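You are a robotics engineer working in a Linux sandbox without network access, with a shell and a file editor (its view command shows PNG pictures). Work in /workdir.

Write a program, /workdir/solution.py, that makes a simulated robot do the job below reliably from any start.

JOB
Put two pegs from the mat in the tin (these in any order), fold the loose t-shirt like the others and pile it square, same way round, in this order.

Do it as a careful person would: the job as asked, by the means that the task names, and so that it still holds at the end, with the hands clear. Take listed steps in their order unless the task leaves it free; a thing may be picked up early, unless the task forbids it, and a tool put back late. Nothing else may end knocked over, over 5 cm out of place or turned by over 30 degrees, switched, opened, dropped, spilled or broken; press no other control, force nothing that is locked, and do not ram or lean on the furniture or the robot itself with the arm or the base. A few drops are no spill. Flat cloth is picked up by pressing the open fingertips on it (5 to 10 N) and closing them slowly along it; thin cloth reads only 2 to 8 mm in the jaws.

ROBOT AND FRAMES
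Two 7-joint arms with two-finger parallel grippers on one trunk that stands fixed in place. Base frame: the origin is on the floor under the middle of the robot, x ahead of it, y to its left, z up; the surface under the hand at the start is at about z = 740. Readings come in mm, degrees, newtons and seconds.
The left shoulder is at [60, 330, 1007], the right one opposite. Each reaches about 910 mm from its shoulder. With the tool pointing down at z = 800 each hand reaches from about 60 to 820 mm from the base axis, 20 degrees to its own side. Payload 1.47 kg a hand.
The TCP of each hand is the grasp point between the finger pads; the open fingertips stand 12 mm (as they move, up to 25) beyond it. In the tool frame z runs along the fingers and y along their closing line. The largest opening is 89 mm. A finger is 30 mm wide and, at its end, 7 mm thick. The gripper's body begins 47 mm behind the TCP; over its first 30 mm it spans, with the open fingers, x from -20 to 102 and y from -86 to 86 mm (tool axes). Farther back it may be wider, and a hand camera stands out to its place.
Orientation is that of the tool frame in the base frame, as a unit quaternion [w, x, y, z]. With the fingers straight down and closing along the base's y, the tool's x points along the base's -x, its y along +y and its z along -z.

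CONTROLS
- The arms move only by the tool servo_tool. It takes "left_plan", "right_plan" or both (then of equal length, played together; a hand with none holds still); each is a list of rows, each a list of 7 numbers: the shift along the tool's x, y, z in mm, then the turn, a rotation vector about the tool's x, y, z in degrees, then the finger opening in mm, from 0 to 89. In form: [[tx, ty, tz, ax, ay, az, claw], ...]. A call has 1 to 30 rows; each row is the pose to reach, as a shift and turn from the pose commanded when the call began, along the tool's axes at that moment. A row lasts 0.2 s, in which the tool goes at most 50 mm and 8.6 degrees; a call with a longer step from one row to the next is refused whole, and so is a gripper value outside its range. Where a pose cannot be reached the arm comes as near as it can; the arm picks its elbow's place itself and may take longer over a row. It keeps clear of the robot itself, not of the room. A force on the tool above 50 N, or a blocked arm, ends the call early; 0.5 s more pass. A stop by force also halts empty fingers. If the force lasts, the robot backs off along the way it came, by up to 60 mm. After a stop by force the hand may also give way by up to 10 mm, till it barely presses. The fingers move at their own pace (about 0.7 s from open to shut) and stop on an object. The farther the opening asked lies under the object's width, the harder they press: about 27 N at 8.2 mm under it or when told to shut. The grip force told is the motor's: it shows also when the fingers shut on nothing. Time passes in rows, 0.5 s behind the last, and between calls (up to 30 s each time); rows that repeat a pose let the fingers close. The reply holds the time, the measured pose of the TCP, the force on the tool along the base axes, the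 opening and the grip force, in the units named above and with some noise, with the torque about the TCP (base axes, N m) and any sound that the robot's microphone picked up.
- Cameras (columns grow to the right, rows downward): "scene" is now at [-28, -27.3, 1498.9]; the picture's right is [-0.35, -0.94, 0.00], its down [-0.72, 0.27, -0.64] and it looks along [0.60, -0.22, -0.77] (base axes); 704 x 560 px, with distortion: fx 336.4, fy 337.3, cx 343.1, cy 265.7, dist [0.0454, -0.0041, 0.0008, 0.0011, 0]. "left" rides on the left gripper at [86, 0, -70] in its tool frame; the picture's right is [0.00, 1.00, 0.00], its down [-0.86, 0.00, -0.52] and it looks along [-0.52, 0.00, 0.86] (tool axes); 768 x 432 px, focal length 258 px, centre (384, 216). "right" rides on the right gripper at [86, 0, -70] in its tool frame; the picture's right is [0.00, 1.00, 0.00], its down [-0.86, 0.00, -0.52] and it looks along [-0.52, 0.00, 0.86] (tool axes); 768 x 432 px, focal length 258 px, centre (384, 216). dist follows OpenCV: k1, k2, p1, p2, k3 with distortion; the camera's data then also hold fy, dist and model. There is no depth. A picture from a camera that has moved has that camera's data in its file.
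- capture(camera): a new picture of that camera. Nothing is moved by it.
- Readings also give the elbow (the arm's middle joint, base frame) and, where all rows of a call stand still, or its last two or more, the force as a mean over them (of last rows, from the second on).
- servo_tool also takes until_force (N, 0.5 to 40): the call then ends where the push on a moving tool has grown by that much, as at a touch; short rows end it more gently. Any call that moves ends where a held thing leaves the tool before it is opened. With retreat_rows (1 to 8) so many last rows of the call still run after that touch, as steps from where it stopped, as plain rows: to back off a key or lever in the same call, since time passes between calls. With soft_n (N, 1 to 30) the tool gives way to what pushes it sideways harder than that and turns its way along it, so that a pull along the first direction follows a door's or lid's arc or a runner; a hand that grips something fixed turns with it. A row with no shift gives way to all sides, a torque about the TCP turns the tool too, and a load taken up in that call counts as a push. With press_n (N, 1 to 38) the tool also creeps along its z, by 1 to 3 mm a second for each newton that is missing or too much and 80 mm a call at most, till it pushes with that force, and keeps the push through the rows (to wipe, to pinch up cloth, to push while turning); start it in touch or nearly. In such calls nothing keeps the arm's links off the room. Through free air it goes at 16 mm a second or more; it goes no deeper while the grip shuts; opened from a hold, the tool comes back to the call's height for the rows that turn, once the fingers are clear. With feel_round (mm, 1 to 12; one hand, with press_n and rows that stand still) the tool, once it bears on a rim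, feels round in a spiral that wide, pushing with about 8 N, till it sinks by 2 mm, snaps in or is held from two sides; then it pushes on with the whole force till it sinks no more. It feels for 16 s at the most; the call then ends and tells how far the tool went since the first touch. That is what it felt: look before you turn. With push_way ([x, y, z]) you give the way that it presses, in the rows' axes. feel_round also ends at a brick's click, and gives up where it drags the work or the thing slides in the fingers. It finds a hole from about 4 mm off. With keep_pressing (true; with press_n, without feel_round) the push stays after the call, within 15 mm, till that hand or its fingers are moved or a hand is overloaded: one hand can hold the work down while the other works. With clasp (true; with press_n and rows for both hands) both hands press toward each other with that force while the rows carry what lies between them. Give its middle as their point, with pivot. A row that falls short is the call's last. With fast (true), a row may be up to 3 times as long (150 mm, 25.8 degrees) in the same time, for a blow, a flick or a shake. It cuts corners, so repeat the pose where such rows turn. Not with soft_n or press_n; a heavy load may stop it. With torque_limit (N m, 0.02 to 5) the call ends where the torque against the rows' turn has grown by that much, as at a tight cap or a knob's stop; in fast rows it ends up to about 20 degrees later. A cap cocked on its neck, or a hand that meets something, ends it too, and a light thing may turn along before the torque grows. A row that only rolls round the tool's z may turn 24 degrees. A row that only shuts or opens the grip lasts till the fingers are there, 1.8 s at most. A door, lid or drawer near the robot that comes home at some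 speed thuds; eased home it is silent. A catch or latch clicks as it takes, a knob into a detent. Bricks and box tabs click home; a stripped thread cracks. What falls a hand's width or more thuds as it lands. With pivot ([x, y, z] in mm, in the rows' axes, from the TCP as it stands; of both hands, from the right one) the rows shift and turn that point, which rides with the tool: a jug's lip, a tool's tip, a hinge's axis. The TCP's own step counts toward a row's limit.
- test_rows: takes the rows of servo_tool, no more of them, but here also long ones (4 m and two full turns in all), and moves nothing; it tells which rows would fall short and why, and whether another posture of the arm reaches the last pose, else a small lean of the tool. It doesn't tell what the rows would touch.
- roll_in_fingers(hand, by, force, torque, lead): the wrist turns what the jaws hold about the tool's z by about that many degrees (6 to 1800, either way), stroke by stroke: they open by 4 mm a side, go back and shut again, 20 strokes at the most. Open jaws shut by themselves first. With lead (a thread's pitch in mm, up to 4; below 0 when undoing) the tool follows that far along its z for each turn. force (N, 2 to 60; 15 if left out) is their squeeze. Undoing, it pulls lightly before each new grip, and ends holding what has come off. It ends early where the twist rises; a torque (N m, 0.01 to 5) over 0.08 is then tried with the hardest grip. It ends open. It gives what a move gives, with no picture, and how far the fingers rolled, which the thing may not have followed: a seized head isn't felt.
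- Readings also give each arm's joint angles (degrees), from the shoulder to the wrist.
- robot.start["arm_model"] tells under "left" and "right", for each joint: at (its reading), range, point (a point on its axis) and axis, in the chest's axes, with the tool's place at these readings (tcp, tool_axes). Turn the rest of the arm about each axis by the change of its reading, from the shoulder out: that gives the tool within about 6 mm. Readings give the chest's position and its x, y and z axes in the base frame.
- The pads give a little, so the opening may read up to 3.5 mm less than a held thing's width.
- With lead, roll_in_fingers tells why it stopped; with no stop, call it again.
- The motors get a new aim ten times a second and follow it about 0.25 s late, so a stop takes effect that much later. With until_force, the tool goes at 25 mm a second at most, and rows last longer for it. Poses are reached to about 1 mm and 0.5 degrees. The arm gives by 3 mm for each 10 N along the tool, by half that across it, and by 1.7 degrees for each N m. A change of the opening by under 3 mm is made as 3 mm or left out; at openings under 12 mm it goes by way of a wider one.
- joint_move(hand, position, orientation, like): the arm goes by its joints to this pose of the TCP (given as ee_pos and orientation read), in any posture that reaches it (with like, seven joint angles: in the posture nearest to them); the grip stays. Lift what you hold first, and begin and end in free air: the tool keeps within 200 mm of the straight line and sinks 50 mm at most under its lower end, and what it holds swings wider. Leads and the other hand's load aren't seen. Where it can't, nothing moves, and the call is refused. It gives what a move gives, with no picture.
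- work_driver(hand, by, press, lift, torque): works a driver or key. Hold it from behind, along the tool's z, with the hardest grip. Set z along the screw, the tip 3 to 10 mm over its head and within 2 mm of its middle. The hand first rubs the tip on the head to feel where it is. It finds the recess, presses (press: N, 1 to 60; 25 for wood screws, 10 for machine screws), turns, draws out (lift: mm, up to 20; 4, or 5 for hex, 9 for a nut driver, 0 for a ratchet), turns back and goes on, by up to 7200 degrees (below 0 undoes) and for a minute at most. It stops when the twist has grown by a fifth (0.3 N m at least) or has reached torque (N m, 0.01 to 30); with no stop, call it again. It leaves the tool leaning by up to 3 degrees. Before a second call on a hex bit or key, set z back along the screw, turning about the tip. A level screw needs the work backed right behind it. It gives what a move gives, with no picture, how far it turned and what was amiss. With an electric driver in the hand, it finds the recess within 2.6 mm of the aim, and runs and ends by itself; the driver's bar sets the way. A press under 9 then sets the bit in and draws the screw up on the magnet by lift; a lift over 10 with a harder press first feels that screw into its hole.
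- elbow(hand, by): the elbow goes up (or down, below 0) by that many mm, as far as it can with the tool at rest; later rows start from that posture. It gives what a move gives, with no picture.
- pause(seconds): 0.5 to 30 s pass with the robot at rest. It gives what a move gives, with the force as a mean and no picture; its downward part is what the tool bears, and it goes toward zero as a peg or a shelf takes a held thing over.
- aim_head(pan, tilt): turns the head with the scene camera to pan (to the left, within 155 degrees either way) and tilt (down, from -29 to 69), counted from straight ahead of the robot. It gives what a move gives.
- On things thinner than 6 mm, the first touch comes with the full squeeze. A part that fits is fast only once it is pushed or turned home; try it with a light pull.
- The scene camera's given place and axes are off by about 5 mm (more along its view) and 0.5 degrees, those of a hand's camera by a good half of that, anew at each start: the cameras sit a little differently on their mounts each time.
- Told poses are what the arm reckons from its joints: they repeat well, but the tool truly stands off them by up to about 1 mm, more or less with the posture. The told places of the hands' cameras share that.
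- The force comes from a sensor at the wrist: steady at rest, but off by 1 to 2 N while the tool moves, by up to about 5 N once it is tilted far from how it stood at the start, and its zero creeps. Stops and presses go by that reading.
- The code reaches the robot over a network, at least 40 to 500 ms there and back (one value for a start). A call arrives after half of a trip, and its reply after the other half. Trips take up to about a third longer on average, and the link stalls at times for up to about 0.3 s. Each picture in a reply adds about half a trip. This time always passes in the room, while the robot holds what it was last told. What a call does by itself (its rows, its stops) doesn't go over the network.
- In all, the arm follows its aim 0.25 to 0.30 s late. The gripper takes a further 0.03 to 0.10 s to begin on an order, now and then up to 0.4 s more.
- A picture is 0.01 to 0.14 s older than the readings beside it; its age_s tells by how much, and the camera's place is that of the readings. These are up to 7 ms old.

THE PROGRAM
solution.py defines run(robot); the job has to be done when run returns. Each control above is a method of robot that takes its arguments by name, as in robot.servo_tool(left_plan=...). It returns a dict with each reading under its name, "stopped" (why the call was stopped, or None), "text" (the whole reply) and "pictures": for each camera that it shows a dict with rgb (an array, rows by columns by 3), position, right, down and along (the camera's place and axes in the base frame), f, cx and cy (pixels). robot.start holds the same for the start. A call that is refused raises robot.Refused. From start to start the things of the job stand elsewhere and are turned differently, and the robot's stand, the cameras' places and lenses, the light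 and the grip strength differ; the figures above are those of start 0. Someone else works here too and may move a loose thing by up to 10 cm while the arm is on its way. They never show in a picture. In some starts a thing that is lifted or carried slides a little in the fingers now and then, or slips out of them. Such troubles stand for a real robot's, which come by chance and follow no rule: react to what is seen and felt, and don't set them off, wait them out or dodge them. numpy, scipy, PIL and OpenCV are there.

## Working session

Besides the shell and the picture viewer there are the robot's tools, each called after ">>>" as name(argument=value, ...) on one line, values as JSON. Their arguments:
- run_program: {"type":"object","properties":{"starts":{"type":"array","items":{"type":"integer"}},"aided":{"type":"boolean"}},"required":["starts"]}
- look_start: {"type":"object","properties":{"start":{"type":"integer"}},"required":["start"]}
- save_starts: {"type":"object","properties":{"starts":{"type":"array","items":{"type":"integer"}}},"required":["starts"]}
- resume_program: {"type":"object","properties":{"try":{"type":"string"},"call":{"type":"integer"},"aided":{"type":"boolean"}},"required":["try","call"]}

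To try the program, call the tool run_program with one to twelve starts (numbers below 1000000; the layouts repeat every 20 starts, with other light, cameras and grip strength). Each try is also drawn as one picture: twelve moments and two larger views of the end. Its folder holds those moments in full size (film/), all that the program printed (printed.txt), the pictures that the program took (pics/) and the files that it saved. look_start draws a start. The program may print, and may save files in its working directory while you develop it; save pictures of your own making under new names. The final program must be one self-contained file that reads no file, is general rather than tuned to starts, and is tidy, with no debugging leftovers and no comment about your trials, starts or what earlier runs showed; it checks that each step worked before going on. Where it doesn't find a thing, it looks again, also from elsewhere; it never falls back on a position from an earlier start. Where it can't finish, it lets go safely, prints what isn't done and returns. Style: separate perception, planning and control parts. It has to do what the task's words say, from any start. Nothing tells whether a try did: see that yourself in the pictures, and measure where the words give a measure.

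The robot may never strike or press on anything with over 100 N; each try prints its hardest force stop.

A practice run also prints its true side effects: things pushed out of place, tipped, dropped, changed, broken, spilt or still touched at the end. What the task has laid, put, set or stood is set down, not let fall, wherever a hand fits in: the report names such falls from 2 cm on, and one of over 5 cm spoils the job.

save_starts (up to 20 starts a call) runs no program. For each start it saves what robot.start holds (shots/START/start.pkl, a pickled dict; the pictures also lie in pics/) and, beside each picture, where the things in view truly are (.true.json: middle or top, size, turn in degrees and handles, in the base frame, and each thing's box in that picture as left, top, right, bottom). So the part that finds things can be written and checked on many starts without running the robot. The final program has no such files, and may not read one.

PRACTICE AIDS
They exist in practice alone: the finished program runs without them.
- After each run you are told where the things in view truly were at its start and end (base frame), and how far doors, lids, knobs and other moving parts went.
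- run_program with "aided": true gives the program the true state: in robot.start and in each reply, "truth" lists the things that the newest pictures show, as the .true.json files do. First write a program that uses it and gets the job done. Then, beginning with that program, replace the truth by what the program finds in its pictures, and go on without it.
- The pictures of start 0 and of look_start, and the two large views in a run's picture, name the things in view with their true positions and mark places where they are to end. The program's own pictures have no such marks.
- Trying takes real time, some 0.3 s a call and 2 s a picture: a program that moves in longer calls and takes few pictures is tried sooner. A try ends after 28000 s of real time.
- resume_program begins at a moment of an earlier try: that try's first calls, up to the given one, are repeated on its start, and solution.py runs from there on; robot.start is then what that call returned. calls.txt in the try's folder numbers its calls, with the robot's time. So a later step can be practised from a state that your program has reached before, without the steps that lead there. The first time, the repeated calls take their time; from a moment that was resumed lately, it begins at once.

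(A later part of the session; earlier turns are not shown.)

```bash
cd /workdir; sed -n 300,600p parts/5_job.py
```

```text
        arms.move({hand: dict(tips=arms.fingertips(hand) + (-50, 0, 110)) for hand in HANDS},
                  to(400, 1150), to(300, 1235), to(235, 1235), {"rows": 2})
        arms.move(to(235, 1090), to(300, 1030, 2), to(far - 150, 850, 9), to(far, TABLE_Z + 28, 7))
        arms.let_go(HANDS)

    def withdraw(self, hand):
        """Opens a hand and takes it out of the way."""
        arms, goal = self.arms, PARKED if hand == "left" else from_above((500, -620), 460)
        with contextlib.suppress(Mishap):
            arms.move({hand: dict(claw=40)}, {hand: arms.shifted(hand, (0, 0, max(900 - arms.position(hand)[2], 0)))})
        try:
            arms.move({hand: goal}, fast=True)
        except Mishap:
            with contextlib.suppress(Mishap):
                arms.swing_to(hand, goal["tcp"], goal["yaw"], goal["lean"])

    def put_cloth_down(self):
        """Lays whatever cloth is still held up on the table, with the held end showing, and withdraws the hands."""
        arms = self.arms
        lifted = [hand for hand in HANDS if arms.holds(hand)
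                  and (arms.fingertips(hand)[2] > TABLE_Z + 120 or arms.fingertips(hand)[0] < TABLE_NEAR + 20)]
        keeper = lifted[-1] if lifted else None
        for hand in HANDS:
            if hand != keeper:
                self.withdraw(hand)
        if keeper:
            line = min(free_up_to(self.tin) - 150, -320.0)
            with contextlib.suppress(Mishap):
                arms.move({keeper: dict(tips=at(arms.fingertips(keeper), max(arms.fingertips(keeper)[2], 1000)))},
                          {keeper: dict(tips=np.array([560, line, 1230]))})
                arms.move({keeper: dict(tips=np.array([590, line, 1000]))}, {keeper: dict(tips=np.array([380, line, TABLE_Z + 40]))})
            self.withdraw(keeper)

    # ---- folding

    def fold_over(self, grip, frame, side, fold):
        """Pinches an edge and lays it over on the other side of the crease."""
        arms = self.arms
        self.pinch({"right": grip}, anchored=fold.anchored)
        u, v = frame.local(arms.fingertips("right")[:2])
        reach = max(side * u - fold.crease, 8.0)

        def over(share, z, lean, back=0.0):
            place = frame.world((u - side * 2 * reach * share, v - back))
            return {"right": dict(tips=at(place, TABLE_Z + z), wish=lean * side * frame.u), "rows": 2}

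        arms.move(over(0.17, 10 + 0.35 * reach, 0), over(0.5, 12 + 0.55 * reach, 10),
                  over(0.85, 18 + 0.3 * reach, 25, 0.4 * fold.tug), over(1.0, 20, 38, fold.tug))
        arms.let_go(["right"], 22)

    def turn_in(self, mask, frame, side, fold):
        """Makes one fold of a side and makes sure of it; returns the cloth's new outline."""
        for deeper in (0, 3, 7, 13):
            grip = edge_grip(mask, frame, side, fold.along, fold.inset + deeper, self.obstacles() + [self.board])
            try:
                self.fold_over(grip, frame, side, fold)
            except Mishap as mishap:
                print("Taking a side again:", mishap)
                self.arms.let_go(["right"])
            _, mask = self.look_at_shirt(TABLE_Z + 6)
            if reach_out(mask, frame, side, fold.along) < STRIP_HALF + 20:
                return mask
        raise Mishap("a side does not fold over")

    def fold_sides(self, frame, mask):
        """Turns in the ends of the hem, the sleeves, then whatever still stands out; returns the strip's frame and outline."""
        hem, sleeve = SideFold(hem_length(mask, frame) - 54, 5, True, 100, 0), SideFold(155, 6, False, 99, 16)
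        for side in (1, -1):
            for fold in (hem, sleeve):
                mask = self.turn_in(mask, frame, side, fold)
        for repairs in range(4):
            frame = find_strip(mask, frame)
            side, along, reach = widest_place(mask, frame)
            if reach < STRIP_HALF + 13 + 2 * repairs:
                return frame, mask
            mask = self.turn_in(mask, frame, side, SideFold(along, 7, True, 88, 0))
        raise Mishap("the sides do not stay folded")

    def slide_cloth(self, spot, shift):
        """Presses the open fingertips on the folded cloth and slides it over the table."""
        arms = self.arms
        low = TABLE_Z + 22
        lean = reach_lean("right", at(spot + shift, low))
        yaw = heading(lean) if length(lean) else 0.0
        arms.move({"right": dict(tips=at(spot, low + 70), yaw=yaw, lean=lean, claw=89)}, {"rows": 1}, fast=True)
        arms.move({"right": dict(tips=at(spot, low), lean=lean)})
        arms.press("right", 5, {"rows": 5}, {"right": dict(tips=at(spot + shift, low), lean=lean), "rows": 3 + int(length(shift) / 20)},
                   {"rows": 1})
        arms.move({"right": dict(tips=at(spot + shift, low + 70))})

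    def take_shoulders(self, frame, mask):
        """Pinches both shoulders, once they lie far enough on the table; returns the strip's frame and outline."""
        inset = 5.0
        for _ in range(5):
            short = TABLE_NEAR - 4 - frame.world(both_halves([NECK]))[:, 0].min()
            if short > 0:
                self.slide_cloth(frame.world((0, HEM_END[1] - 50)), (short + 20) * frame.v)
                frame = Frame(frame.world((0, short + 15)), frame.angle)
            else:
                try:
                    self.pinch(shoulder_grips(mask, frame, inset), prefer={hand: SIDE[hand] * 65 for hand in HANDS})
                    return frame, mask
                except Mishap as mishap:
                    print("Taking the shoulders again:", mishap)
                    self.arms.let_go(HANDS)
                    inset += 5
            _, mask = self.look_at_shirt(TABLE_Z + 6)
            frame = find_strip(mask, frame)
        raise Mishap("the shoulders cannot be taken")

    def fold_in_half(self, frame, mask):
        """Takes both shoulders, tows the hem into the left hand's reach and lays the collar over onto it."""
        arms = self.arms
        frame, mask = self.take_shoulders(frame, mask)
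        held = {hand: frame.local(arms.fingertips(hand)[:2]) for hand in HANDS}
        travel = max(hem_length(mask, frame), FOLDED_LENGTH) - 4 - 2 * np.mean([place[1] for place in held.values()])
        end = frame.world(held["left"] + (0, travel))
        tow = max(end[0] - left_reach(end[1], TABLE_Z + 30, 45), 0.0)

        def to(shift, z, rows=1):
            return {**{hand: dict(tips=at(frame.world(held[hand] + (0, shift - tow)), TABLE_Z + z), wish=(0, -20 * SIDE[hand]))
                       for hand in HANDS}, "rows": rows}

        arms.move(to(tow * 0.8, 20), to(0, 22, 3))
        arms.move(*(to(travel * (1 - math.cos(turn)) / 2, 27 + 90 * math.sin(turn)) for turn in np.linspace(0, math.pi, 16)[1:]))
        arms.let_go(HANDS, 22)

    # ---- piling

    def look_at_pack(self, near):
        """The folded shirt's box and outline, if it is neat."""
        view, mask = self.look_at_shirt(TABLE_Z + 12, from_above(near, 440))
        pack = bulk_box(GRID[mask], 0.0)
        fault = pack_fault(view, mask, pack, self.pile)
        if fault:
            raise Mishap("the shirt is badly folded: " + fault)
        return pack, mask

    def slide_pack(self, goal, near):
        """Slides the folded shirt till the middle of its fold is at the goal and both hands get at the fold's ends."""
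        for attempt in range(4):
            pack, mask = self.look_at_pack(near)
            shift = goal - pack.frame.world((0, -pack.depth / 2))
            in_reach = all(can_pinch(hand, grip, self.obstacles()) for hand, grip in pack_grips(pack, mask).items())
            if length(shift) < 16 + 6 * attempt and in_reach:
                return pack, mask
            self.slide_cloth(pack.frame.world((0, np.sign(shift[0]) * (pack.depth / 2 - 60))), shift)
            near = goal + (90, 0)
        raise Mishap("the folded shirt does not slide to its place")

    def pile_up(self):
        """Brings the pile within reach of both hands, lays the folded shirt on it and puts the pile back."""
        line = min(free_up_to(self.tin) - 175, -325.0)
        self.slide_pack(np.array([PACK_X, line]), (560, line))
        self.look_at_board(self.board.frame)
        self.home = self.board.frame
        try:
            self.slide_board(Frame((BOARD_X, line), 0), 0)
            self.lay_on_pile(self.take_pack())
        except Mishap:
            self.lower_hands()
            raise
        finally:
            self.return_board()

    def return_board(self):
        """Slides the board back to where it was taken from."""
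        for _ in range(3):
            try:
                self.look_at_board(self.board.frame)
                self.slide_board(self.home, 180)
                self.home = None
                return
            except Mishap as mishap:
                print("Putting the board back again:", mishap)
                self.withdraw("right")

    def take_pack(self):
        """Pinches both ends of the folded shirt's fold; returns the shirt's frame."""
        goal = np.array([PACK_X, self.pile.frame.origin[1]])
        for _ in range(3):
            pack, mask = self.slide_pack(goal, goal + (60, 0))
            try:
                self.pinch(pack_grips(pack, mask), surface=TABLE_Z + 8, prefer={hand: SIDE[hand] * 90 for hand in HANDS})
                return pack.frame
            except Mishap as mishap:
                print("Taking the folded shirt again:", mishap)
                self.arms.let_go(HANDS, 44)
        raise Mishap("the folded shirt cannot be taken")

    def lay_on_pile(self, frame):
        """Lifts the folded shirt till it hangs, so that it does not drag the pile, and lays it down toward the robot."""
        arms = self.arms
        inward = {hand: unit(frame.v - SIDE[hand] * frame.u) for hand in HANDS}
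        held = {hand: frame.local(arms.fingertips(hand)[:2]) for hand in HANDS}
        turn = wrap(self.board.frame.angle - frame.angle)
        yaws = {hand: arms.yaw(hand) + turn for hand in HANDS}
        pile, top = Frame(self.pile.frame.world((0, -BITE)), self.board.frame.angle), self.pile.top

        def to(place, ahead, z, rows, lean):
            return {**{hand: dict(tips=at(place.world(held[hand] + (SIDE[hand], ahead)), z), wish=lean * inward[hand], yaw=yaws[hand])
                       for hand in HANDS}, "rows": rows}

        self.laid = True
        arms.move(to(frame, 0, TABLE_Z + 50, 2, 10), to(frame, -40, top + LIFT, 7, 20), to(pile, LIFT - 10, top + LIFT, 5, 20))
        arms.move(to(pile, 62, top + 85, 6, 25), to(pile, 22, top + 45, 3, 30), to(pile, 0, top + 16, 3, 30), {"rows": 1})
        arms.let_go(HANDS, 40)

    def lower_hands(self):
        """Lets go of the cloth just above the pile."""
        arms = self.arms
        for hand in HANDS:
            if arms.holds(hand):
                with contextlib.suppress(Mishap):
                    arms.move({hand: dict(tips=at(arms.fingertips(hand), min(arms.fingertips(hand)[2], self.pile.top + 35)))})
        for hand in HANDS:
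            self.withdraw(hand)

    def check_pile(self):
        """Makes sure that the shirt lies on the pile, neat and square."""
        view = View(self.look_at_board(self.board.frame), self.pile.top + 6)
        pile = self.pile._replace(frame=Frame(self.pile.frame.origin, self.board.frame.angle))
        fault = pile_fault(view, min(cloth_blobs(view), key=lambda mask: length(GRID[mask].mean(0) - pile.frame.origin)), pile)
        if fault:
            raise Mishap("the shirt lies badly on the pile: " + fault)

    def clear_pile(self):
        """Lifts the shirt straight up off the pile, if it lies there, and puts it down on the table."""
        arms, pile = self.arms, self.pile
        for v in (-60, 0, 60):
            try:
                arms.pinch({"right": Grip(pile.frame.world((0, v)), pile.frame.u, 50.0)}, pile.top + 20, anchored=False)
                arms.move({"right": dict(tips=at(arms.fingertips("right"), pile.top + 430)), "rows": 12})
                break
            except Mishap:
                arms.let_go(["right"], 50)
        self.put_cloth_down()
        self.laid = False

    # ---- the whole job

    def fold_and_pile(self):
        """Goes at the shirt till it lies well on the pile; returns None then, else what went wrong last."""
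        fault = "there was no time for it"
        while self.home is None and self.arms.time() < LAST_START:
            try:
                if self.laid:
                    self.clear_pile()
                self.fold_in_half(*self.fold_sides(*self.spread()))
                self.pile_up()
                self.check_pile()
                return None
            except Mishap as mishap:
                fault = str(mishap)
                print("The shirt has to be done again:", fault)
                self.put_cloth_down()
        return fault

    def run(self):
        """Does the job; returns what is not done."""
        self.get_ready()
        self.put_pegs()
        fault = self.fold_and_pile() if self.find_pile() else "the pile was not found"
        undone = [] if self.put_pegs() else ["the pegs are not both in the tin"]
        if fault:
            undone.append("the shirt is not neatly on the pile, since " + fault)
        if self.home is not None:
            undone.append("the board with the pile is not back in its place")
        return undone


def run(robot):
    job = Job(robot)
    try:
        undone = job.run()
    except Mishap as mishap:
        undone = ["the job was broken off, since %s" % mishap]
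        job.put_cloth_down()
    print("Not done: %s." % "; ".join(undone) if undone else "Done.")
```

```bash
cd /workdir; cat dev/spy.py; cat solution.py; cat tmp/exp.py; for s in 82 89 93; do echo == $s; grep -n -i "reach\|again" runs/024_start$s/log.txt | cut -c1-260 | head -20; done
```

```text
"""dev wrapper: logs calls, saves pictures with truth"""
import os,sys,time,json,traceback,builtins
import numpy as np
from PIL import Image
class Spy:
    def __init__(s,robot,core,scene=True,limit=4000):
        s.r=robot;s.start=robot.start;s.Refused=robot.Refused;s.core=core;s.t0=time.time();s.f=open('log.txt','a',buffering=1)
        s.n=0;s.calls=0;s.last=robot.start;s.truth=None;s.things={};s.scene=scene;s.limit=limit;s.see(robot.start)
        d=os.getcwd();s.id=int(d.split('start')[-1].split('_')[0]) if 'start' in d else 0
        core.print=lambda *a:s.log('PRINT',*a)
    def see(s,r):
        for t in r.get('truth') or []:
            if t['name']=='green t-shirt': s.truth=t
        s.all=r.get('truth')
    def log(s,*a): print(f'[{time.time()-s.t0:.0f}|{s.last["time"]}|c{s.calls}]',*a,file=s.f)
    def where(s):
        st=[f for f in traceback.extract_stack() if f.filename.endswith('core.py')]
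        names=[f.name for f in st if f.name not in('move','picture','run','look_from','order')]
        return '.'.join(names[-2:])
    def brief(s,r,hands):
        o=[]
        for h in hands:
            o.append(f"{h[0]} {np.round(r[h+'_ee_pos']).astype(int).tolist()} gap {r[h+'_finger_gap']} F {r[h+'_ft_force']} q {[round(q) for q in r[h+'_joint angles']]};".replace(', ',','))
        return o+[(r['stopped'] or '')[:90]]+[l[:170] for l in r['text'].split('\n') if 'reach' in l or 'sound' in l or 'heard' in l]
    def servo_tool(s,**k):
        if time.time()-s.t0>s.limit: raise TimeoutError
        r=s.last=s.r.servo_tool(**k);s.calls+=1;s.see(r);hs=[h for h in('left','right') if h+'_plan' in k]
        s.log(s.where(),len(k[hs[0]+'_plan']),*[a for a in k if 'plan' not in a and a!='push_way'],*s.brief(r,hs))
        if s.scene and 'peg' not in s.where() and 'press_n' not in k and any(k[h+'_plan'][-1][6]==0 for h in hs): s.capture(camera='scene')
        return r
    def joint_move(s,**k):
        r=s.last=s.r.joint_move(**k);s.calls+=1;s.log('joint',*s.brief(r,[k['hand']]));return r
    def capture(s,camera):
        r=s.r.capture(camera=camera);s.calls+=1;s.see(r);s.n+=1;p=r['pictures'][camera];tag=s.where().split('.')
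        tag=tag[-1] if tag[-1] not in('look_at_shirt','let_go','pinch') else tag[0]
        name=f'{camera[0]}{s.n:03d}_{tag}'
        Image.fromarray(p['rgb']).save(name+'.png',compress_level=1)
        json.dump({**{k:(v.tolist() if hasattr(v,'tolist') else v) for k,v in p.items() if k!='rgb'},'truth':s.truth,'all':s.all,'call':s.calls},open(name+'.json','w'))
        t=s.truth
        if camera!='scene': s.log('  pic',name,*([np.array(t['own_corners']+[t['neck']]).astype(int).tolist(),t['lies_open'],t['top_z']] if t else []))
        return r
    def __getattr__(s,n): return getattr(s.r,n)
    def watch(s,*names):
        def show(v):
            if isinstance(v,s.core.Frame): return f'F({v.origin[0]:.0f},{v.origin[1]:.0f},{v.angle:.1f})'
            if isinstance(v,np.ndarray): return 'mask' if v.size>9 else str(v.round(1).tolist())
            if isinstance(v,dict): return '{'+','.join(f'{a}:{show(b)}' for a,b in v.items())+'}'
            if isinstance(v,(tuple,list)): return '('+','.join(show(a) for a in v)+')'
            return f'{v:.1f}' if isinstance(v,(float,np.floating)) else str(v)
        s.show=show
        for n in names:
            def wrap(f,n=n):
                def g(*a,**k):
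                    v=f(*a,**k);s.log('  =',n,show(v));return v
                return g
            if hasattr(s.core,n): setattr(s.core,n,wrap(getattr(s.core,n)))
def main(robot,fn,**k):
    sys.path.insert(0,'/workdir/dev')
    import core
    spy=Spy(robot,core,**k)
    spy.watch('find_tin','find_pegs','find_folded','find_flank','find_hem','find_body','shoulder_grips','pack_grips','find_board','sleeve_grips','hem_grips','left_reach','is_face_up','lay_line','crossing','find_strip','widest_place','edge_grip')
    try: fn(spy,core)
    except BaseException: spy.log(traceback.format_exc());print(traceback.format_exc()[-200:])
    spy.log('END')
import sys
def run(robot):
    sys.path[:0]=['/workdir/dev','/workdir/tmp']
    import spy,exp
    spy.main(robot,exp.exp,limit=3600)
import numpy as np
def exp(spy,core):
    real=core.pack_fault
    def fault(view,mask,pack,pile):
        spy.log('  FAULT',real(view,mask,pack,pile),spy.show(pack),core.overhang(mask,pack).round())
    core.pack_fault=fault
    real2=core.pile_fault
    def fault2(view,mask,pile):
        spy.log('  PILE',real2(view,mask,pile),spy.show(pile),core.overhang(mask,pile).round(),spy.truth)
    core.pile_fault=fault2
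    core.run(spy)
== 82
94:[1114|137.8|c72]   = left_reach 725.0
95:[1157|141.6|c73] spread.lay_by_hem 17 l [240,-216,1254] gap 1.9 F [0.2,-0.6,-0.4] q [80,12,-11,60,3,87,28]; r [246,-498,1256] gap 4.1 F [0.1,-0.7,-0.5] q [-106,-22,46,79,3,135,-110];  left hand out of reach, approached as far as the arm can: row 15 (row 15:
96:[1171|142.8|c75] spread.lay_by_hem 21 l [240,-217,1245] gap 1.9 F [0.1,0.0,-0.5] q [80,13,-11,60,4,87,28]; r [245,-498,1209] gap 4.1 F [0.1,-0.4,-0.5] q [-99,-27,41,93,4,127,-110];  left hand out of reach, approached as far as the arm can: row 1 (row 1: the
97:[1174|142.8|c76] PRINT Spreading the shirt again: a pose was out of reach
116:[1584|180.0|c95] pinch.pinch 3 fast l [409,-170,927] gap 61.4 F [0.4,0.0,0.2] q [74,18,-21,108,14,38,-21];  left hand out of reach, approached as far as the arm can: row 1 (row 1: the arm would meet the other arm; short by 33.0 mm and 8.0 degrees)
117:[1584|180.0|c95] PRINT Spreading the shirt again: a pose was out of reach
136:[1955|213.1|c114] pinch.pinch 3 fast l [412,-192,934] gap 60.7 F [0.0,-0.2,-0.3] q [28,22,30,104,-16,37,10];  left hand out of reach, approached as far as the arm can: row 1 (row 1: the arm would meet the other arm; short by 58.0 mm and 7.0 degrees)
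137:[1955|213.1|c114] PRINT Spreading the shirt again: a pose was out of reach
164:[2309|261.0|c140] PRINT Spreading the shirt again: the right hand caught no cloth
185:[2558|299.0|c158] spread.lay_stretched 10 l [467,-211,887] gap 3.7 F [-0.3,-0.5,-0.5] q [37,48,28,64,-22,71,-15]; r [472,-540,1004] gap 4.1 F [0.3,-0.1,-0.3] q [-136,-69,67,108,62,104,18];  left hand out of reach, approached as far as the arm can: row 3 (r
186:[2561|299.0|c159] PRINT Spreading the shirt again: a pose was out of reach
187:[2576|301.7|c160] put_cloth_down.withdraw 2 l [467,-210,888] gap 39.6 F [0.0,-0.3,-0.1] q [37,48,28,64,-22,71,-15];  left hand out of reach, approached as far as the arm can: row 2 (row 2: the arm would meet the other arm; short by 13.0 mm and 0.0 degrees)
220:[2985|366.6|c190] pinch.pinch 5 fast l [360,-79,899] gap 48.1 F [0.3,-1.0,-0.1] q [32,12,24,115,-6,54,-4]; r [584,-499,931] gap 47.7 F [0.5,-0.3,0.2] q [-134,-70,80,104,74,90,-22];  left hand out of reach, approached as far as the arm can: row 3 (row 3: th
221:[2985|366.6|c190] PRINT Spreading the shirt again: a pose was out of reach
233:[3000|377.2|c197] pinch.pinch 5 fast l [366,-56,911] gap 48.1 F [0.3,-0.6,-0.3] q [28,9,24,117,-4,56,-6]; r [583,-498,931] gap 47.4 F [0.4,-0.3,0.1] q [-136,-79,74,104,82,99,-24];  left hand out of reach, approached as far as the arm can: row 3 (row 3: the
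234:[3000|377.2|c197] PRINT Spreading the shirt again: a pose was out of reach
246:[3017|388.0|c204] pinch.pinch 5 fast l [358,-55,916] gap 47.4 F [0.0,-0.7,-0.2] q [27,7,26,118,-4,56,16]; r [582,-499,932] gap 47.4 F [0.4,-0.5,0.3] q [-139,-87,68,104,89,107,-24];  left hand out of reach, approached as far as the arm can: row 3 (row 3: th
247:[3017|388.0|c204] PRINT Spreading the shirt again: a pose was out of reach
259:[3031|398.2|c211] pinch.pinch 5 fast l [362,-66,906] gap 47.7 F [0.5,-1.0,0.0] q [27,10,27,116,-5,55,-6]; r [584,-498,931] gap 47.4 F [0.6,-0.3,0.2] q [-142,-95,62,104,96,115,-25];  left hand out of reach, approached as far as the arm can: row 3 (row 3: th
260:[3031|398.2|c211] PRINT Spreading the shirt again: a pose was out of reach
== 89
94:[1254|153.4|c72]   = left_reach 725.0
96:[1343|160.4|c75] spread.lay_by_hem 21 l [235,-220,1128] gap 1.9 F [0.4,-0.1,-0.2] q [82,23,-14,61,6,94,20]; r [244,-510,1113] gap 4.2 F [0.0,0.6,-0.5] q [-88,-30,35,114,5,111,-99];  left hand out of reach, approached as far as the arm can: row 3 (row 3: the
97:[1347|160.4|c76] PRINT Spreading the shirt again: a pose was out of reach
158:[2587|296.8|c135] spread.lay_stretched 21 l [473,-219,926] gap 2.3 F [0.2,-1.2,0.0] q [74,36,-28,83,17,49,-16]; r [462,-657,927] gap 3.4 F [-0.1,1.9,-0.7] q [-148,-50,89,111,55,74,63];  left hand out of reach, approached as far as the arm can: row 16 (row 
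159:[2591|296.8|c136] PRINT Spreading the shirt again: a pose was out of reach
201:[3303|402.8|c176] spread.lay_stretched 21 l [395,-158,856] gap 2.3 F [0.2,-1.4,0.0] q [48,28,9,100,-7,49,20]; r [394,-654,864] gap 3.0 F [-0.1,1.8,-0.4] q [-147,-62,86,123,66,76,28];  left hand out of reach, approached as far as the arm can: row 18 (row 18
202:[3306|402.8|c177] PRINT Spreading the shirt again: a pose was out of reach
217:[3393|422.5|c187]   = left_reach 725.0
218:[3431|426.5|c188] spread.lay_by_hem 18 l [287,-217,1255] gap 1.5 F [-0.2,0.3,0.5] q [61,13,8,60,-2,83,28]; r [277,-504,1257] gap 3.4 F [-0.4,0.9,-0.2] q [-126,-28,56,74,12,136,-118];  left hand out of reach, approached as far as the arm can: row 15 (row 15
219:[3436|426.5|c189] PRINT Spreading the shirt again: a pose was out of reach
== 93
94:[1093|138.7|c72]   = left_reach 725.0
96:[1170|144.4|c75] spread.lay_by_hem 21 l [236,-215,1239] gap 1.7 F [0.1,0.4,-0.3] q [78,13,-8,61,2,88,26]; r [243,-512,1209] gap 3.3 F [0.1,1.0,0.2] q [-95,-24,39,92,3,126,-106];  left hand out of reach, approached as far as the arm can: row 1 (row 1: the ar
97:[1175|144.4|c76] PRINT Spreading the shirt again: a pose was out of reach
151:[2230|251.8|c124]   = left_reach 725.0
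206:[2650|342.9|c173] PRINT Taking the shoulders again: the right hand caught no cloth
216:[2719|357.4|c180]   = left_reach 640.0
```

```bash
cd /workdir; for s in 82 89 93 98; do echo == $s; grep -n "lay_by_hem\|lay_line" runs/024_start$s/log.txt | cut -c1-420 | head -12; done; echo; grep -h "lay_by_hem" runs/018*/log.txt | grep -v pic | cut -c1-300
```

```text
== 82
63:[527|82.6|c46]   = lay_line -388.9
79:[853|111.3|c59]   = lay_line -388.9
93:[1114|137.8|c72]   = lay_line -358.9
95:[1157|141.6|c73] spread.lay_by_hem 17 l [240,-216,1254] gap 1.9 F [0.2,-0.6,-0.4] q [80,12,-11,60,3,87,28]; r [246,-498,1256] gap 4.1 F [0.1,-0.7,-0.5] q [-106,-22,46,79,3,135,-110];  left hand out of reach, approached as far as the arm can: row 15 (row 15: the arm would meet the other arm; short by 7.0 mm and 0.0 degrees)
96:[1171|142.8|c75] spread.lay_by_hem 21 l [240,-217,1245] gap 1.9 F [0.1,0.0,-0.5] q [80,13,-11,60,4,87,28]; r [245,-498,1209] gap 4.1 F [0.1,-0.4,-0.5] q [-99,-27,41,93,4,127,-110];  left hand out of reach, approached as far as the arm can: row 1 (row 1: the arm would meet the other arm; short by 36.0 mm and 5.0 degrees)
184:[2543|297.0|c157]   = lay_line -388.9
208:[2844|345.6|c180]   = lay_line -388.9
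== 89
63:[581|91.6|c46]   = lay_line -392.8
79:[972|126.9|c59]   = lay_line -392.8
93:[1254|153.4|c72]   = lay_line -362.8
95:[1316|157.7|c73] spread.lay_by_hem 17 l [233,-215,1255] gap 1.9 F [0.1,0.0,0.2] q [80,12,-10,61,3,87,21]; r [245,-511,1258] gap 4.2 F [0.3,0.6,-1.0] q [-96,-16,43,77,0,135,-97]; 
96:[1343|160.4|c75] spread.lay_by_hem 21 l [235,-220,1128] gap 1.9 F [0.4,-0.1,-0.2] q [82,23,-14,61,6,94,20]; r [244,-510,1113] gap 4.2 F [0.0,0.6,-0.5] q [-88,-30,35,114,5,111,-99];  left hand out of reach, approached as far as the arm can: row 3 (row 3: the arm would meet the other arm; short by 13.0 mm and 2.0 degrees)
119:[1941|211.4|c97]   = lay_line -392.8
139:[2258|254.9|c117]   = lay_line -392.8
155:[2455|284.8|c130]   = lay_line -392.8
181:[2904|347.6|c157]   = lay_line -392.8
198:[3188|389.8|c171]   = lay_line -392.8
216:[3393|422.5|c187]   = lay_line -362.8
218:[3431|426.5|c188] spread.lay_by_hem 18 l [287,-217,1255] gap 1.5 F [-0.2,0.3,0.5] q [61,13,8,60,-2,83,28]; r [277,-504,1257] gap 3.4 F [-0.4,0.9,-0.2] q [-126,-28,56,74,12,136,-118];  left hand out of reach, approached as far as the arm can: row 15 (row 15: the arm would meet the other arm; short by 23.0 mm and 1.0 degrees)
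== 93
63:[478|82.7|c46]   = lay_line -395.8
79:[817|112.2|c59]   = lay_line -395.8
93:[1093|138.7|c72]   = lay_line -365.8
95:[1152|143.1|c73] spread.lay_by_hem 17 l [235,-215,1255] gap 1.7 F [-0.1,0.1,-0.8] q [78,12,-8,61,2,87,26]; r [243,-511,1254] gap 3.3 F [-0.5,0.1,0.1] q [-102,-19,45,78,1,134,-105]; 
96:[1170|144.4|c75] spread.lay_by_hem 21 l [236,-215,1239] gap 1.7 F [0.1,0.4,-0.3] q [78,13,-8,61,2,88,26]; r [243,-512,1209] gap 3.3 F [0.1,1.0,0.2] q [-95,-24,39,92,3,126,-106];  left hand out of reach, approached as far as the arm can: row 1 (row 1: the arm would meet the other arm; short by 29.0 mm and 4.0 degrees)
119:[1691|188.1|c97]   = lay_line -395.8
136:[2062|227.7|c111]   = lay_line -395.8
150:[2230|251.8|c124]   = lay_line -365.8
152:[2259|256.0|c125] spread.lay_by_hem 17 l [232,-215,1253] gap 2.3 F [-0.3,0.1,-0.7] q [79,11,-8,63,2,86,24]; r [244,-514,1255] gap 5.0 F [-0.2,0.4,0.3] q [-22,-11,-13,78,-8,136,-82]; 
153:[2302|261.4|c127] spread.lay_by_hem 21 l [711,-209,786] gap 2.3 F [-0.6,0.2,-0.8] q [44,73,-6,56,19,4,-22]; r [724,-511,793] gap 5.0 F [0.0,0.3,0.3] q [-13,56,-4,61,4,63,-59]; 
154:[2314|263.6|c129] lay_by_hem.let_go 3 l [684,-185,843] gap 28.4 F [-0.2,0.5,-0.2] q [44,56,-3,76,20,0,-25]; r [723,-511,866] gap 28.1 F [-0.1,0.1,0.7] q [-13,48,-4,64,3,66,-59]; 
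== 98
63:[411|79.5|c46]   = lay_line -353.1
77:[781|106.5|c59]   = lay_line -340.0
79:[841|110.7|c60] spread.lay_by_hem 17 l [234,-198,1256] gap 4.4 F [0.3,0.0,-0.2] q [66,11,6,60,-1,91,27]; r [243,-482,1255] gap 3.1 F [-0.4,-0.8,-0.5] q [-55,-15,15,81,-3,136,-88]; 
80:[913|116.3|c62] spread.lay_by_hem 21 l [725,-189,784] gap 4.1 F [0.7,-0.2,0.5] q [38,72,0,59,0,-2,-7]; r [740,-478,792] gap 3.1 F [-0.4,-0.1,0.2] q [-24,61,23,56,-22,67,-48]; 
81:[939|118.3|c64] lay_by_hem.let_go 3 l [694,-166,836] gap 27.9 F [0.3,0.5,-0.5] q [38,56,0,80,-1,-7,-7]; r [738,-478,864] gap 28.6 F [-0.6,0.0,-1.2] q [-26,52,24,61,-20,68,-48]; 

[2345|238.9|c127] spread.lay_by_hem 17 l [234,-194,1254] gap 1.3 F [0.3,0.2,-0.5] q [70,11,2,61,0,91,32]; r [244,-483,1255] gap 5.1 F [0.2,0.5,-0.8] q [-18,-15,-12,80,-6,136,-83]; 
[2420|244.3|c129] spread.lay_by_hem 21 l [730,-186,784] gap 1.3 F [0.5,0.2,-0.2] q [39,73,0,58,8,-2,-9]; r [744,-484,793] gap 5.1 F [0.1,-0.2,-0.5] q [-10,57,-4,61,4,60,-64]; 
[2448|246.8|c131] lay_by_hem.let_go 3 l [700,-164,838] gap 28.0 F [0.5,0.2,0.0] q [38,57,1,79,8,-7,-10]; r [741,-484,865] gap 28.0 F [0.1,0.0,-0.1] q [-10,51,-4,59,4,67,-64]; 
[759|119.9|c60] spread.lay_by_hem 17 l [233,-192,1254] gap 3.1 F [0.1,0.0,-0.3] q [58,10,17,62,-4,91,30]; r [242,-489,1254] gap 4.4 F [0.3,0.2,-0.4] q [-34,-14,-2,81,-5,136,-85]; 
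[823|126.3|c62] spread.lay_by_hem 21 l [730,-186,785] gap 3.1 F [0.4,0.6,0.6] q [35,72,4,56,-13,4,4]; r [744,-485,795] gap 4.4 F [-0.2,-0.1,-0.2] q [-18,57,10,61,-10,60,-55]; 
[845|129.3|c64] lay_by_hem.let_go 3 l [701,-164,841] gap 28.3 F [0.2,0.8,0.3] q [35,56,2,77,-14,0,6]; r [742,-485,868] gap 28.3 F [0.4,0.1,0.0] q [-18,51,10,58,-9,68,-55]; 
[787|113.5|c60] spread.lay_by_hem 17 l [232,-184,1254] gap 3.6 F [0.2,-0.7,-0.5] q [66,12,7,58,-2,95,26]; r [245,-474,1256] gap 3.1 F [-0.1,0.5,-0.4] q [-19,-15,-11,81,-6,136,-76]; 
[841|119.2|c62] spread.lay_by_hem 21 l [734,-178,784] gap 3.6 F [1.0,-0.7,-0.2] q [37,72,0,57,0,4,-9]; r [746,-472,790] gap 3.1 F [-0.3,0.0,-0.5] q [-10,57,-3,60,3,60,-56]; 
[857|121.6|c64] lay_by_hem.let_go 3 l [706,-156,842] gap 27.6 F [1.4,-0.6,0.1] q [37,56,0,77,0,-1,-9]; r [744,-472,864] gap 28.3 F [-0.5,-0.1,0.5] q [-10,51,-3,58,2,68,-56]; 
[787|121.4|c61] spread.lay_by_hem 17 l [232,-196,1253] gap 3.6 F [-0.2,-0.5,-0.2] q [66,11,8,61,-2,91,22]; r [243,-487,1255] gap 4.5 F [-0.4,0.2,-0.7] q [-17,-14,-14,80,-7,136,-74]; 
[843|126.6|c63] spread.lay_by_hem 21 l [732,-189,787] gap 3.6 F [0.0,0.1,0.5] q [38,73,0,56,-2,-1,-11]; r [744,-480,795] gap 3.9 F [-0.7,-0.2,-0.3] q [-10,56,-5,61,4,60,-54]; 
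[858|128.7|c65] lay_by_hem.let_go 3 l [700,-166,840] gap 28.3 F [0.1,-0.5,-0.1] q [38,57,0,78,-2,-7,-11]; r [741,-479,868] gap 28.0 F [-0.4,0.2,0.3] q [-10,51,-5,59,4,67,-54]; 
```

```bash
cd /workdir; ls dev tmp; cat dev/fake.py | head -120
```

```text
dev:
__pycache__
base.py
build.sh
core.py
dry.py
ed.py
ex.py
fake.py
geo.py
lib.py
mont.py
spy.py
strip.py
tops.py

tmp:
__pycache__
c1.py
c2.py
c3.py
c4.py
c5.py
c6.py
c7.py
c8.py
c9.py
chk.py
col.py
d1.py
d2.py
d3.py
e.py
e1.py
e2.py
exp.py
h1.py
heap.py
hem.py
lay.py
lay2.py
len.py
parts_007
parts_v3
parts_v5
parts_v6
parts_v7
start1
t1.py
t2.py
v1.py
v2.py
w.py
z.py
import pickle,numpy as np,json,os,sys
from scipy.spatial.transform import Rotation as Rot
from lib import Arm
class Fake:
    """kinematic stand-in that only checks the rows"""
    class Refused(Exception): pass
    def __init__(s,n=0):
        s.start=pickle.load(open(f'/workdir/shots/{n}/start.pkl','rb'));s.start['truth']=json.load(open(f'/workdir/shots/{n}/pics/000_right.true.json'))['things']
        s.d=dict(s.start);s.A={h:Arm(s.start['arm_model'][h]) for h in('left','right')}
    def setp(s,h,p,R,q0=None):
        q,e=s.A[h].ik(p,R,np.array(s.d[h+'_joint angles'])*[1,1,.7,1,1,1,1] if q0 is None else q0,60)
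        if e>3: s.d['text']+=f'\n{h} out of reach {e:.0f} at {p.round()}'
        x,y,z,w=Rot.from_matrix(R).as_quat();s.d[h+'_ee_pos']=list(p);s.d[h+'_orientation']=[w,x,y,z];s.d[h+'_joint angles']=list(q)
    def servo_tool(s,left_plan=None,right_plan=None,**k):
        s.d=dict(s.d);s.d['text']='';sc=3 if k.get('fast') else 1
        for h,pl in(('left',left_plan),('right',right_plan)):
            if pl is None: continue
            assert 1<=len(pl)<=30
            w,x,y,z=s.d[h+'_orientation'];R=Rot.from_quat([x,y,z,w]).as_matrix();p=np.array(s.d[h+'_ee_pos']);pr=np.zeros(7)
            for r in np.array(pl):
                assert np.linalg.norm(r[:3]-pr[:3])<=50*sc,(r,pr)
                assert np.degrees((Rot.from_rotvec(r[3:6],degrees=True)*Rot.from_rotvec(pr[3:6],degrees=True).inv()).magnitude())<=8.6*sc,(r,pr)
                s.setp(h,p+R@r[:3],R@Rot.from_rotvec(r[3:6],degrees=True).as_matrix());pr=r
            s.d[h+'_finger_gap']=max(3,r[6])
        s.d['time']=round(s.d['time']+0.7+0.2*len(left_plan or right_plan),1);return s.d
    def joint_move(s,hand,position,orientation,like=None):
        s.d=dict(s.d);w,x,y,z=orientation;s.setp(hand,np.array(position),Rot.from_quat([x,y,z,w]).as_matrix(),like);return s.d
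    def capture(s,camera): return s.start
```

```bash
cd /workdir; sed -n 50,130p runs/024_start82/log.txt | grep -v "  pic\|  = " | sed 's/gap [0-9.]* F \[[^]]*\]//g' | cut -c1-230
```

```text
[128|59.5|c36] pinch.pinch 6 fast r [548,-465,841]  q [-139,-32,118,116,36,53,40]; 
[145|60.9|c37] pinch.pinch 3 r [547,-465,772]  q [-146,-38,127,118,44,46,35]; 
[278|68.1|c38] pinch.press 7 press_n r [548,-466,768]  q [-146,-39,128,118,44,45,35]; 
[340|71.6|c39] spread.take_lowest_corner 13 r [419,-249,1308]  q [-84,-21,63,61,25,124,83]; 
[413|75.6|c41] spread.take_lowest_corner 11 l [432,-160,960]  q [50,13,3,112,5,31,-11]; r [471,-539,1004]  q [-92,-6,62,114,6,69,58]; 
[441|77.6|c44] pinch.pinch 3 fast l [454,-177,839]  q [52,41,1,79,0,60,-19]; 
[481|79.7|c45] pinch.pinch 3 l [457,-180,773]  q [52,47,1,80,-1,52,-19]; 
[527|82.6|c46] pinch.press 7 press_n l [456,-182,773]  q [52,47,1,80,-1,52,-18]; 
[574|85.4|c47] spread.lay_stretched 10 l [475,-168,1207]  q [48,18,3,64,-1,71,-20]; r [480,-599,1215]  q [-72,22,61,56,-20,111,69]; 
[626|88.9|c49] spread.lay_stretched 16 until_force l [475,-119,1212]  q [45,17,3,62,-1,81,-23]; r [478,-651,1214]  q [-78,20,60,60,-20,102,64]; stopped in row 13 (left hand): the force on the tool changed by as much as was asked; 
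[717|94.9|c51] spread.lay_stretched 21 l [325,-130,783]  q [55,27,5,114,-4,40,-8]; r [328,-647,784]  q [-107,17,56,140,-26,33,60]; 
[751|97.7|c53] lay_stretched.let_go 3 l [324,-131,857]  q [54,19,6,111,-3,50,-9]; r [328,-647,856]  q [-120,-3,70,138,4,43,37]; 
[757|100.0|c54] spread.look_at_shirt 7 fast l [400,90,1000]  q [41,-12,-5,124,-1,68,-9]; r [378,-400,1200]  q [-63,-55,19,127,38,84,-45]; 
[765|103.8|c56] pinch.pinch 7 fast l [622,-258,845]  q [37,59,12,64,27,23,-53]; r [340,-657,840]  q [-156,-14,106,135,21,43,50]; 
[772|105.1|c57] pinch.pinch 3 l [621,-257,774]  q [36,67,15,61,28,18,-58]; r [340,-657,772]  q [-167,-29,120,135,42,38,35]; 
[810|108.2|c58] pinch.press 7 press_n r [339,-657,767]  q [-168,-29,121,134,43,38,34]; 
[853|111.3|c59] pinch.press 7 press_n l [623,-259,770]  q [36,68,15,60,27,18,-58]; 
[903|115.1|c60] spread.lay_stretched 11 l [474,-186,1204]  q [60,22,-14,59,7,73,-24]; r [480,-611,1211]  q [-164,-27,100,61,30,109,64]; 
[945|118.6|c62] spread.lay_stretched 16 until_force l [474,-137,1210]  q [58,19,-14,60,6,81,-26]; r [478,-663,1213]  q [-173,-29,102,58,33,106,59]; stopped in row 12 (left hand): the force on the tool changed by as much as was ask
[1024|124.8|c64] spread.lay_stretched 22 l [290,-146,785]  q [73,27,-9,114,6,40,-11]; r [290,-659,784]  q [-153,-47,99,138,63,54,16]; 
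[1048|126.7|c66] lay_stretched.let_go 3 l [291,-146,858]  q [73,19,-9,112,4,50,-10]; r [290,-659,857]  q [-144,-45,84,137,52,62,21]; 
[1056|129.8|c67] spread.look_at_shirt 8 fast l [399,90,999]  q [60,-12,-23,124,-5,68,-5]; r [381,-400,1200]  q [-78,-59,23,125,47,93,-53]; 
[1063|132.3|c69] pinch.pinch 5 fast l [601,-219,845]  q [55,56,-16,61,16,44,-4]; r [616,-512,841]  q [-153,-48,120,95,45,65,-93]; 
[1071|133.6|c70] pinch.pinch 3 l [600,-218,775]  q [54,62,-14,62,17,37,-5]; r [616,-513,770]  q [-155,-54,125,96,51,58,-96]; 
[1092|135.7|c71] pinch.press 7 press_n l [594,-229,770]  q [55,63,-14,61,17,36,-4]; 
[1114|137.8|c72] pinch.press 7 press_n r [608,-505,767]  q [-153,-52,125,100,52,56,-96]; 
[1157|141.6|c73] spread.lay_by_hem 17 l [240,-216,1254]  q [80,12,-11,60,3,87,28]; r [246,-498,1256]  q [-106,-22,46,79,3,135,-110];  left hand out of reach, approached as far as the arm can: row 15 (row 15: the arm would meet the
[1171|142.8|c75] spread.lay_by_hem 21 l [240,-217,1245]  q [80,13,-11,60,4,87,28]; r [245,-498,1209]  q [-99,-27,41,93,4,127,-110];  left hand out of reach, approached as far as the arm can: row 1 (row 1: the arm would meet the ot
[1174|142.8|c76] PRINT Spreading the shirt again: a pose was out of reach
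[1193|144.7|c77] put_cloth_down.withdraw 2 l [240,-217,1245]  q [80,13,-11,60,4,88,28]; 
[1219|147.0|c78] put_cloth_down.withdraw 3 fast l [399,89,1000]  q [68,-13,-30,124,-7,68,-4]; 
[1270|149.9|c79] spread.put_cloth_down 11 r [556,-320,1255]  q [-126,-34,80,57,45,114,-69]; 
[1323|153.3|c81] spread.put_cloth_down 12 r [383,-320,803]  q [-77,-61,83,152,70,67,-95]; 
[1347|155.3|c83] put_cloth_down.withdraw 3 r [383,-321,900]  q [-73,-63,64,147,54,80,-91]; 
[1352|157.6|c84] put_cloth_down.withdraw 4 fast r [463,-619,1094]  q [-117,-31,57,117,56,72,-75]; 
[1355|159.8|c85] spread.look_at_shirt 4 fast l [400,91,999]  q [68,-13,-30,124,-7,68,-4]; r [380,-401,1201]  q [-92,-64,25,123,54,102,-59]; 
[1361|162.2|c87] pinch.pinch 5 fast r [637,-282,841]  q [-120,-77,89,95,77,89,-29]; 
[1373|163.6|c88] pinch.pinch 3 r [636,-282,772]  q [-120,-81,96,96,82,84,-30]; 
[1460|171.0|c89] pinch.press 7 press_n r [638,-283,768]  q [-120,-81,96,96,82,83,-30]; 
[1509|174.6|c90] spread.take_lowest_corner 14 r [423,-248,1310]  q [-116,-41,47,53,57,142,65]; 
[1551|177.8|c92] spread.take_lowest_corner 11 l [428,-160,960]  q [74,14,-23,111,16,32,-19]; r [472,-539,1005]  q [-134,-64,68,109,58,100,20]; 
[1584|180.0|c95] pinch.pinch 3 fast l [409,-170,927]  q [74,18,-21,108,14,38,-21];  left hand out of reach, approached as far as the arm can: row 1 (row 1: the arm would meet the other arm; short by 33.0 mm and 8.0 degrees)
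[1584|180.0|c95] PRINT Spreading the shirt again: a pose was out of reach
[1602|181.5|c96] put_cloth_down.withdraw 2 l [409,-170,927]  q [74,18,-21,108,14,38,-21]; 
[1616|182.5|c97] put_cloth_down.withdraw 2 fast l [399,88,1000]  q [71,-14,-32,124,-8,67,-3]; 
[1651|185.0|c98] spread.put_cloth_down 8 r [556,-321,1256]  q [-132,-45,63,56,64,124,62]; 
[1706|188.5|c100] spread.put_cloth_down 12 r [380,-322,805]  q [-82,-92,81,151,83,96,37]; 
[1739|190.7|c102] put_cloth_down.withdraw 3 r [381,-322,900]  q [-86,-88,64,145,67,103,36]; 
[1742|192.4|c103] put_cloth_down.withdraw 5 fast r [462,-621,1095]  q [-123,-35,59,116,60,77,-77]; 
[1745|193.9|c104] spread.look_at_shirt 4 fast l [400,90,1000]  q [70,-14,-32,123,-8,68,-3]; r [380,-399,1198]  q [-96,-67,25,124,57,105,-61]; 
[1752|196.0|c106] pinch.pinch 4 fast r [408,-237,841]  q [-79,-95,74,142,81,104,-2]; 
```

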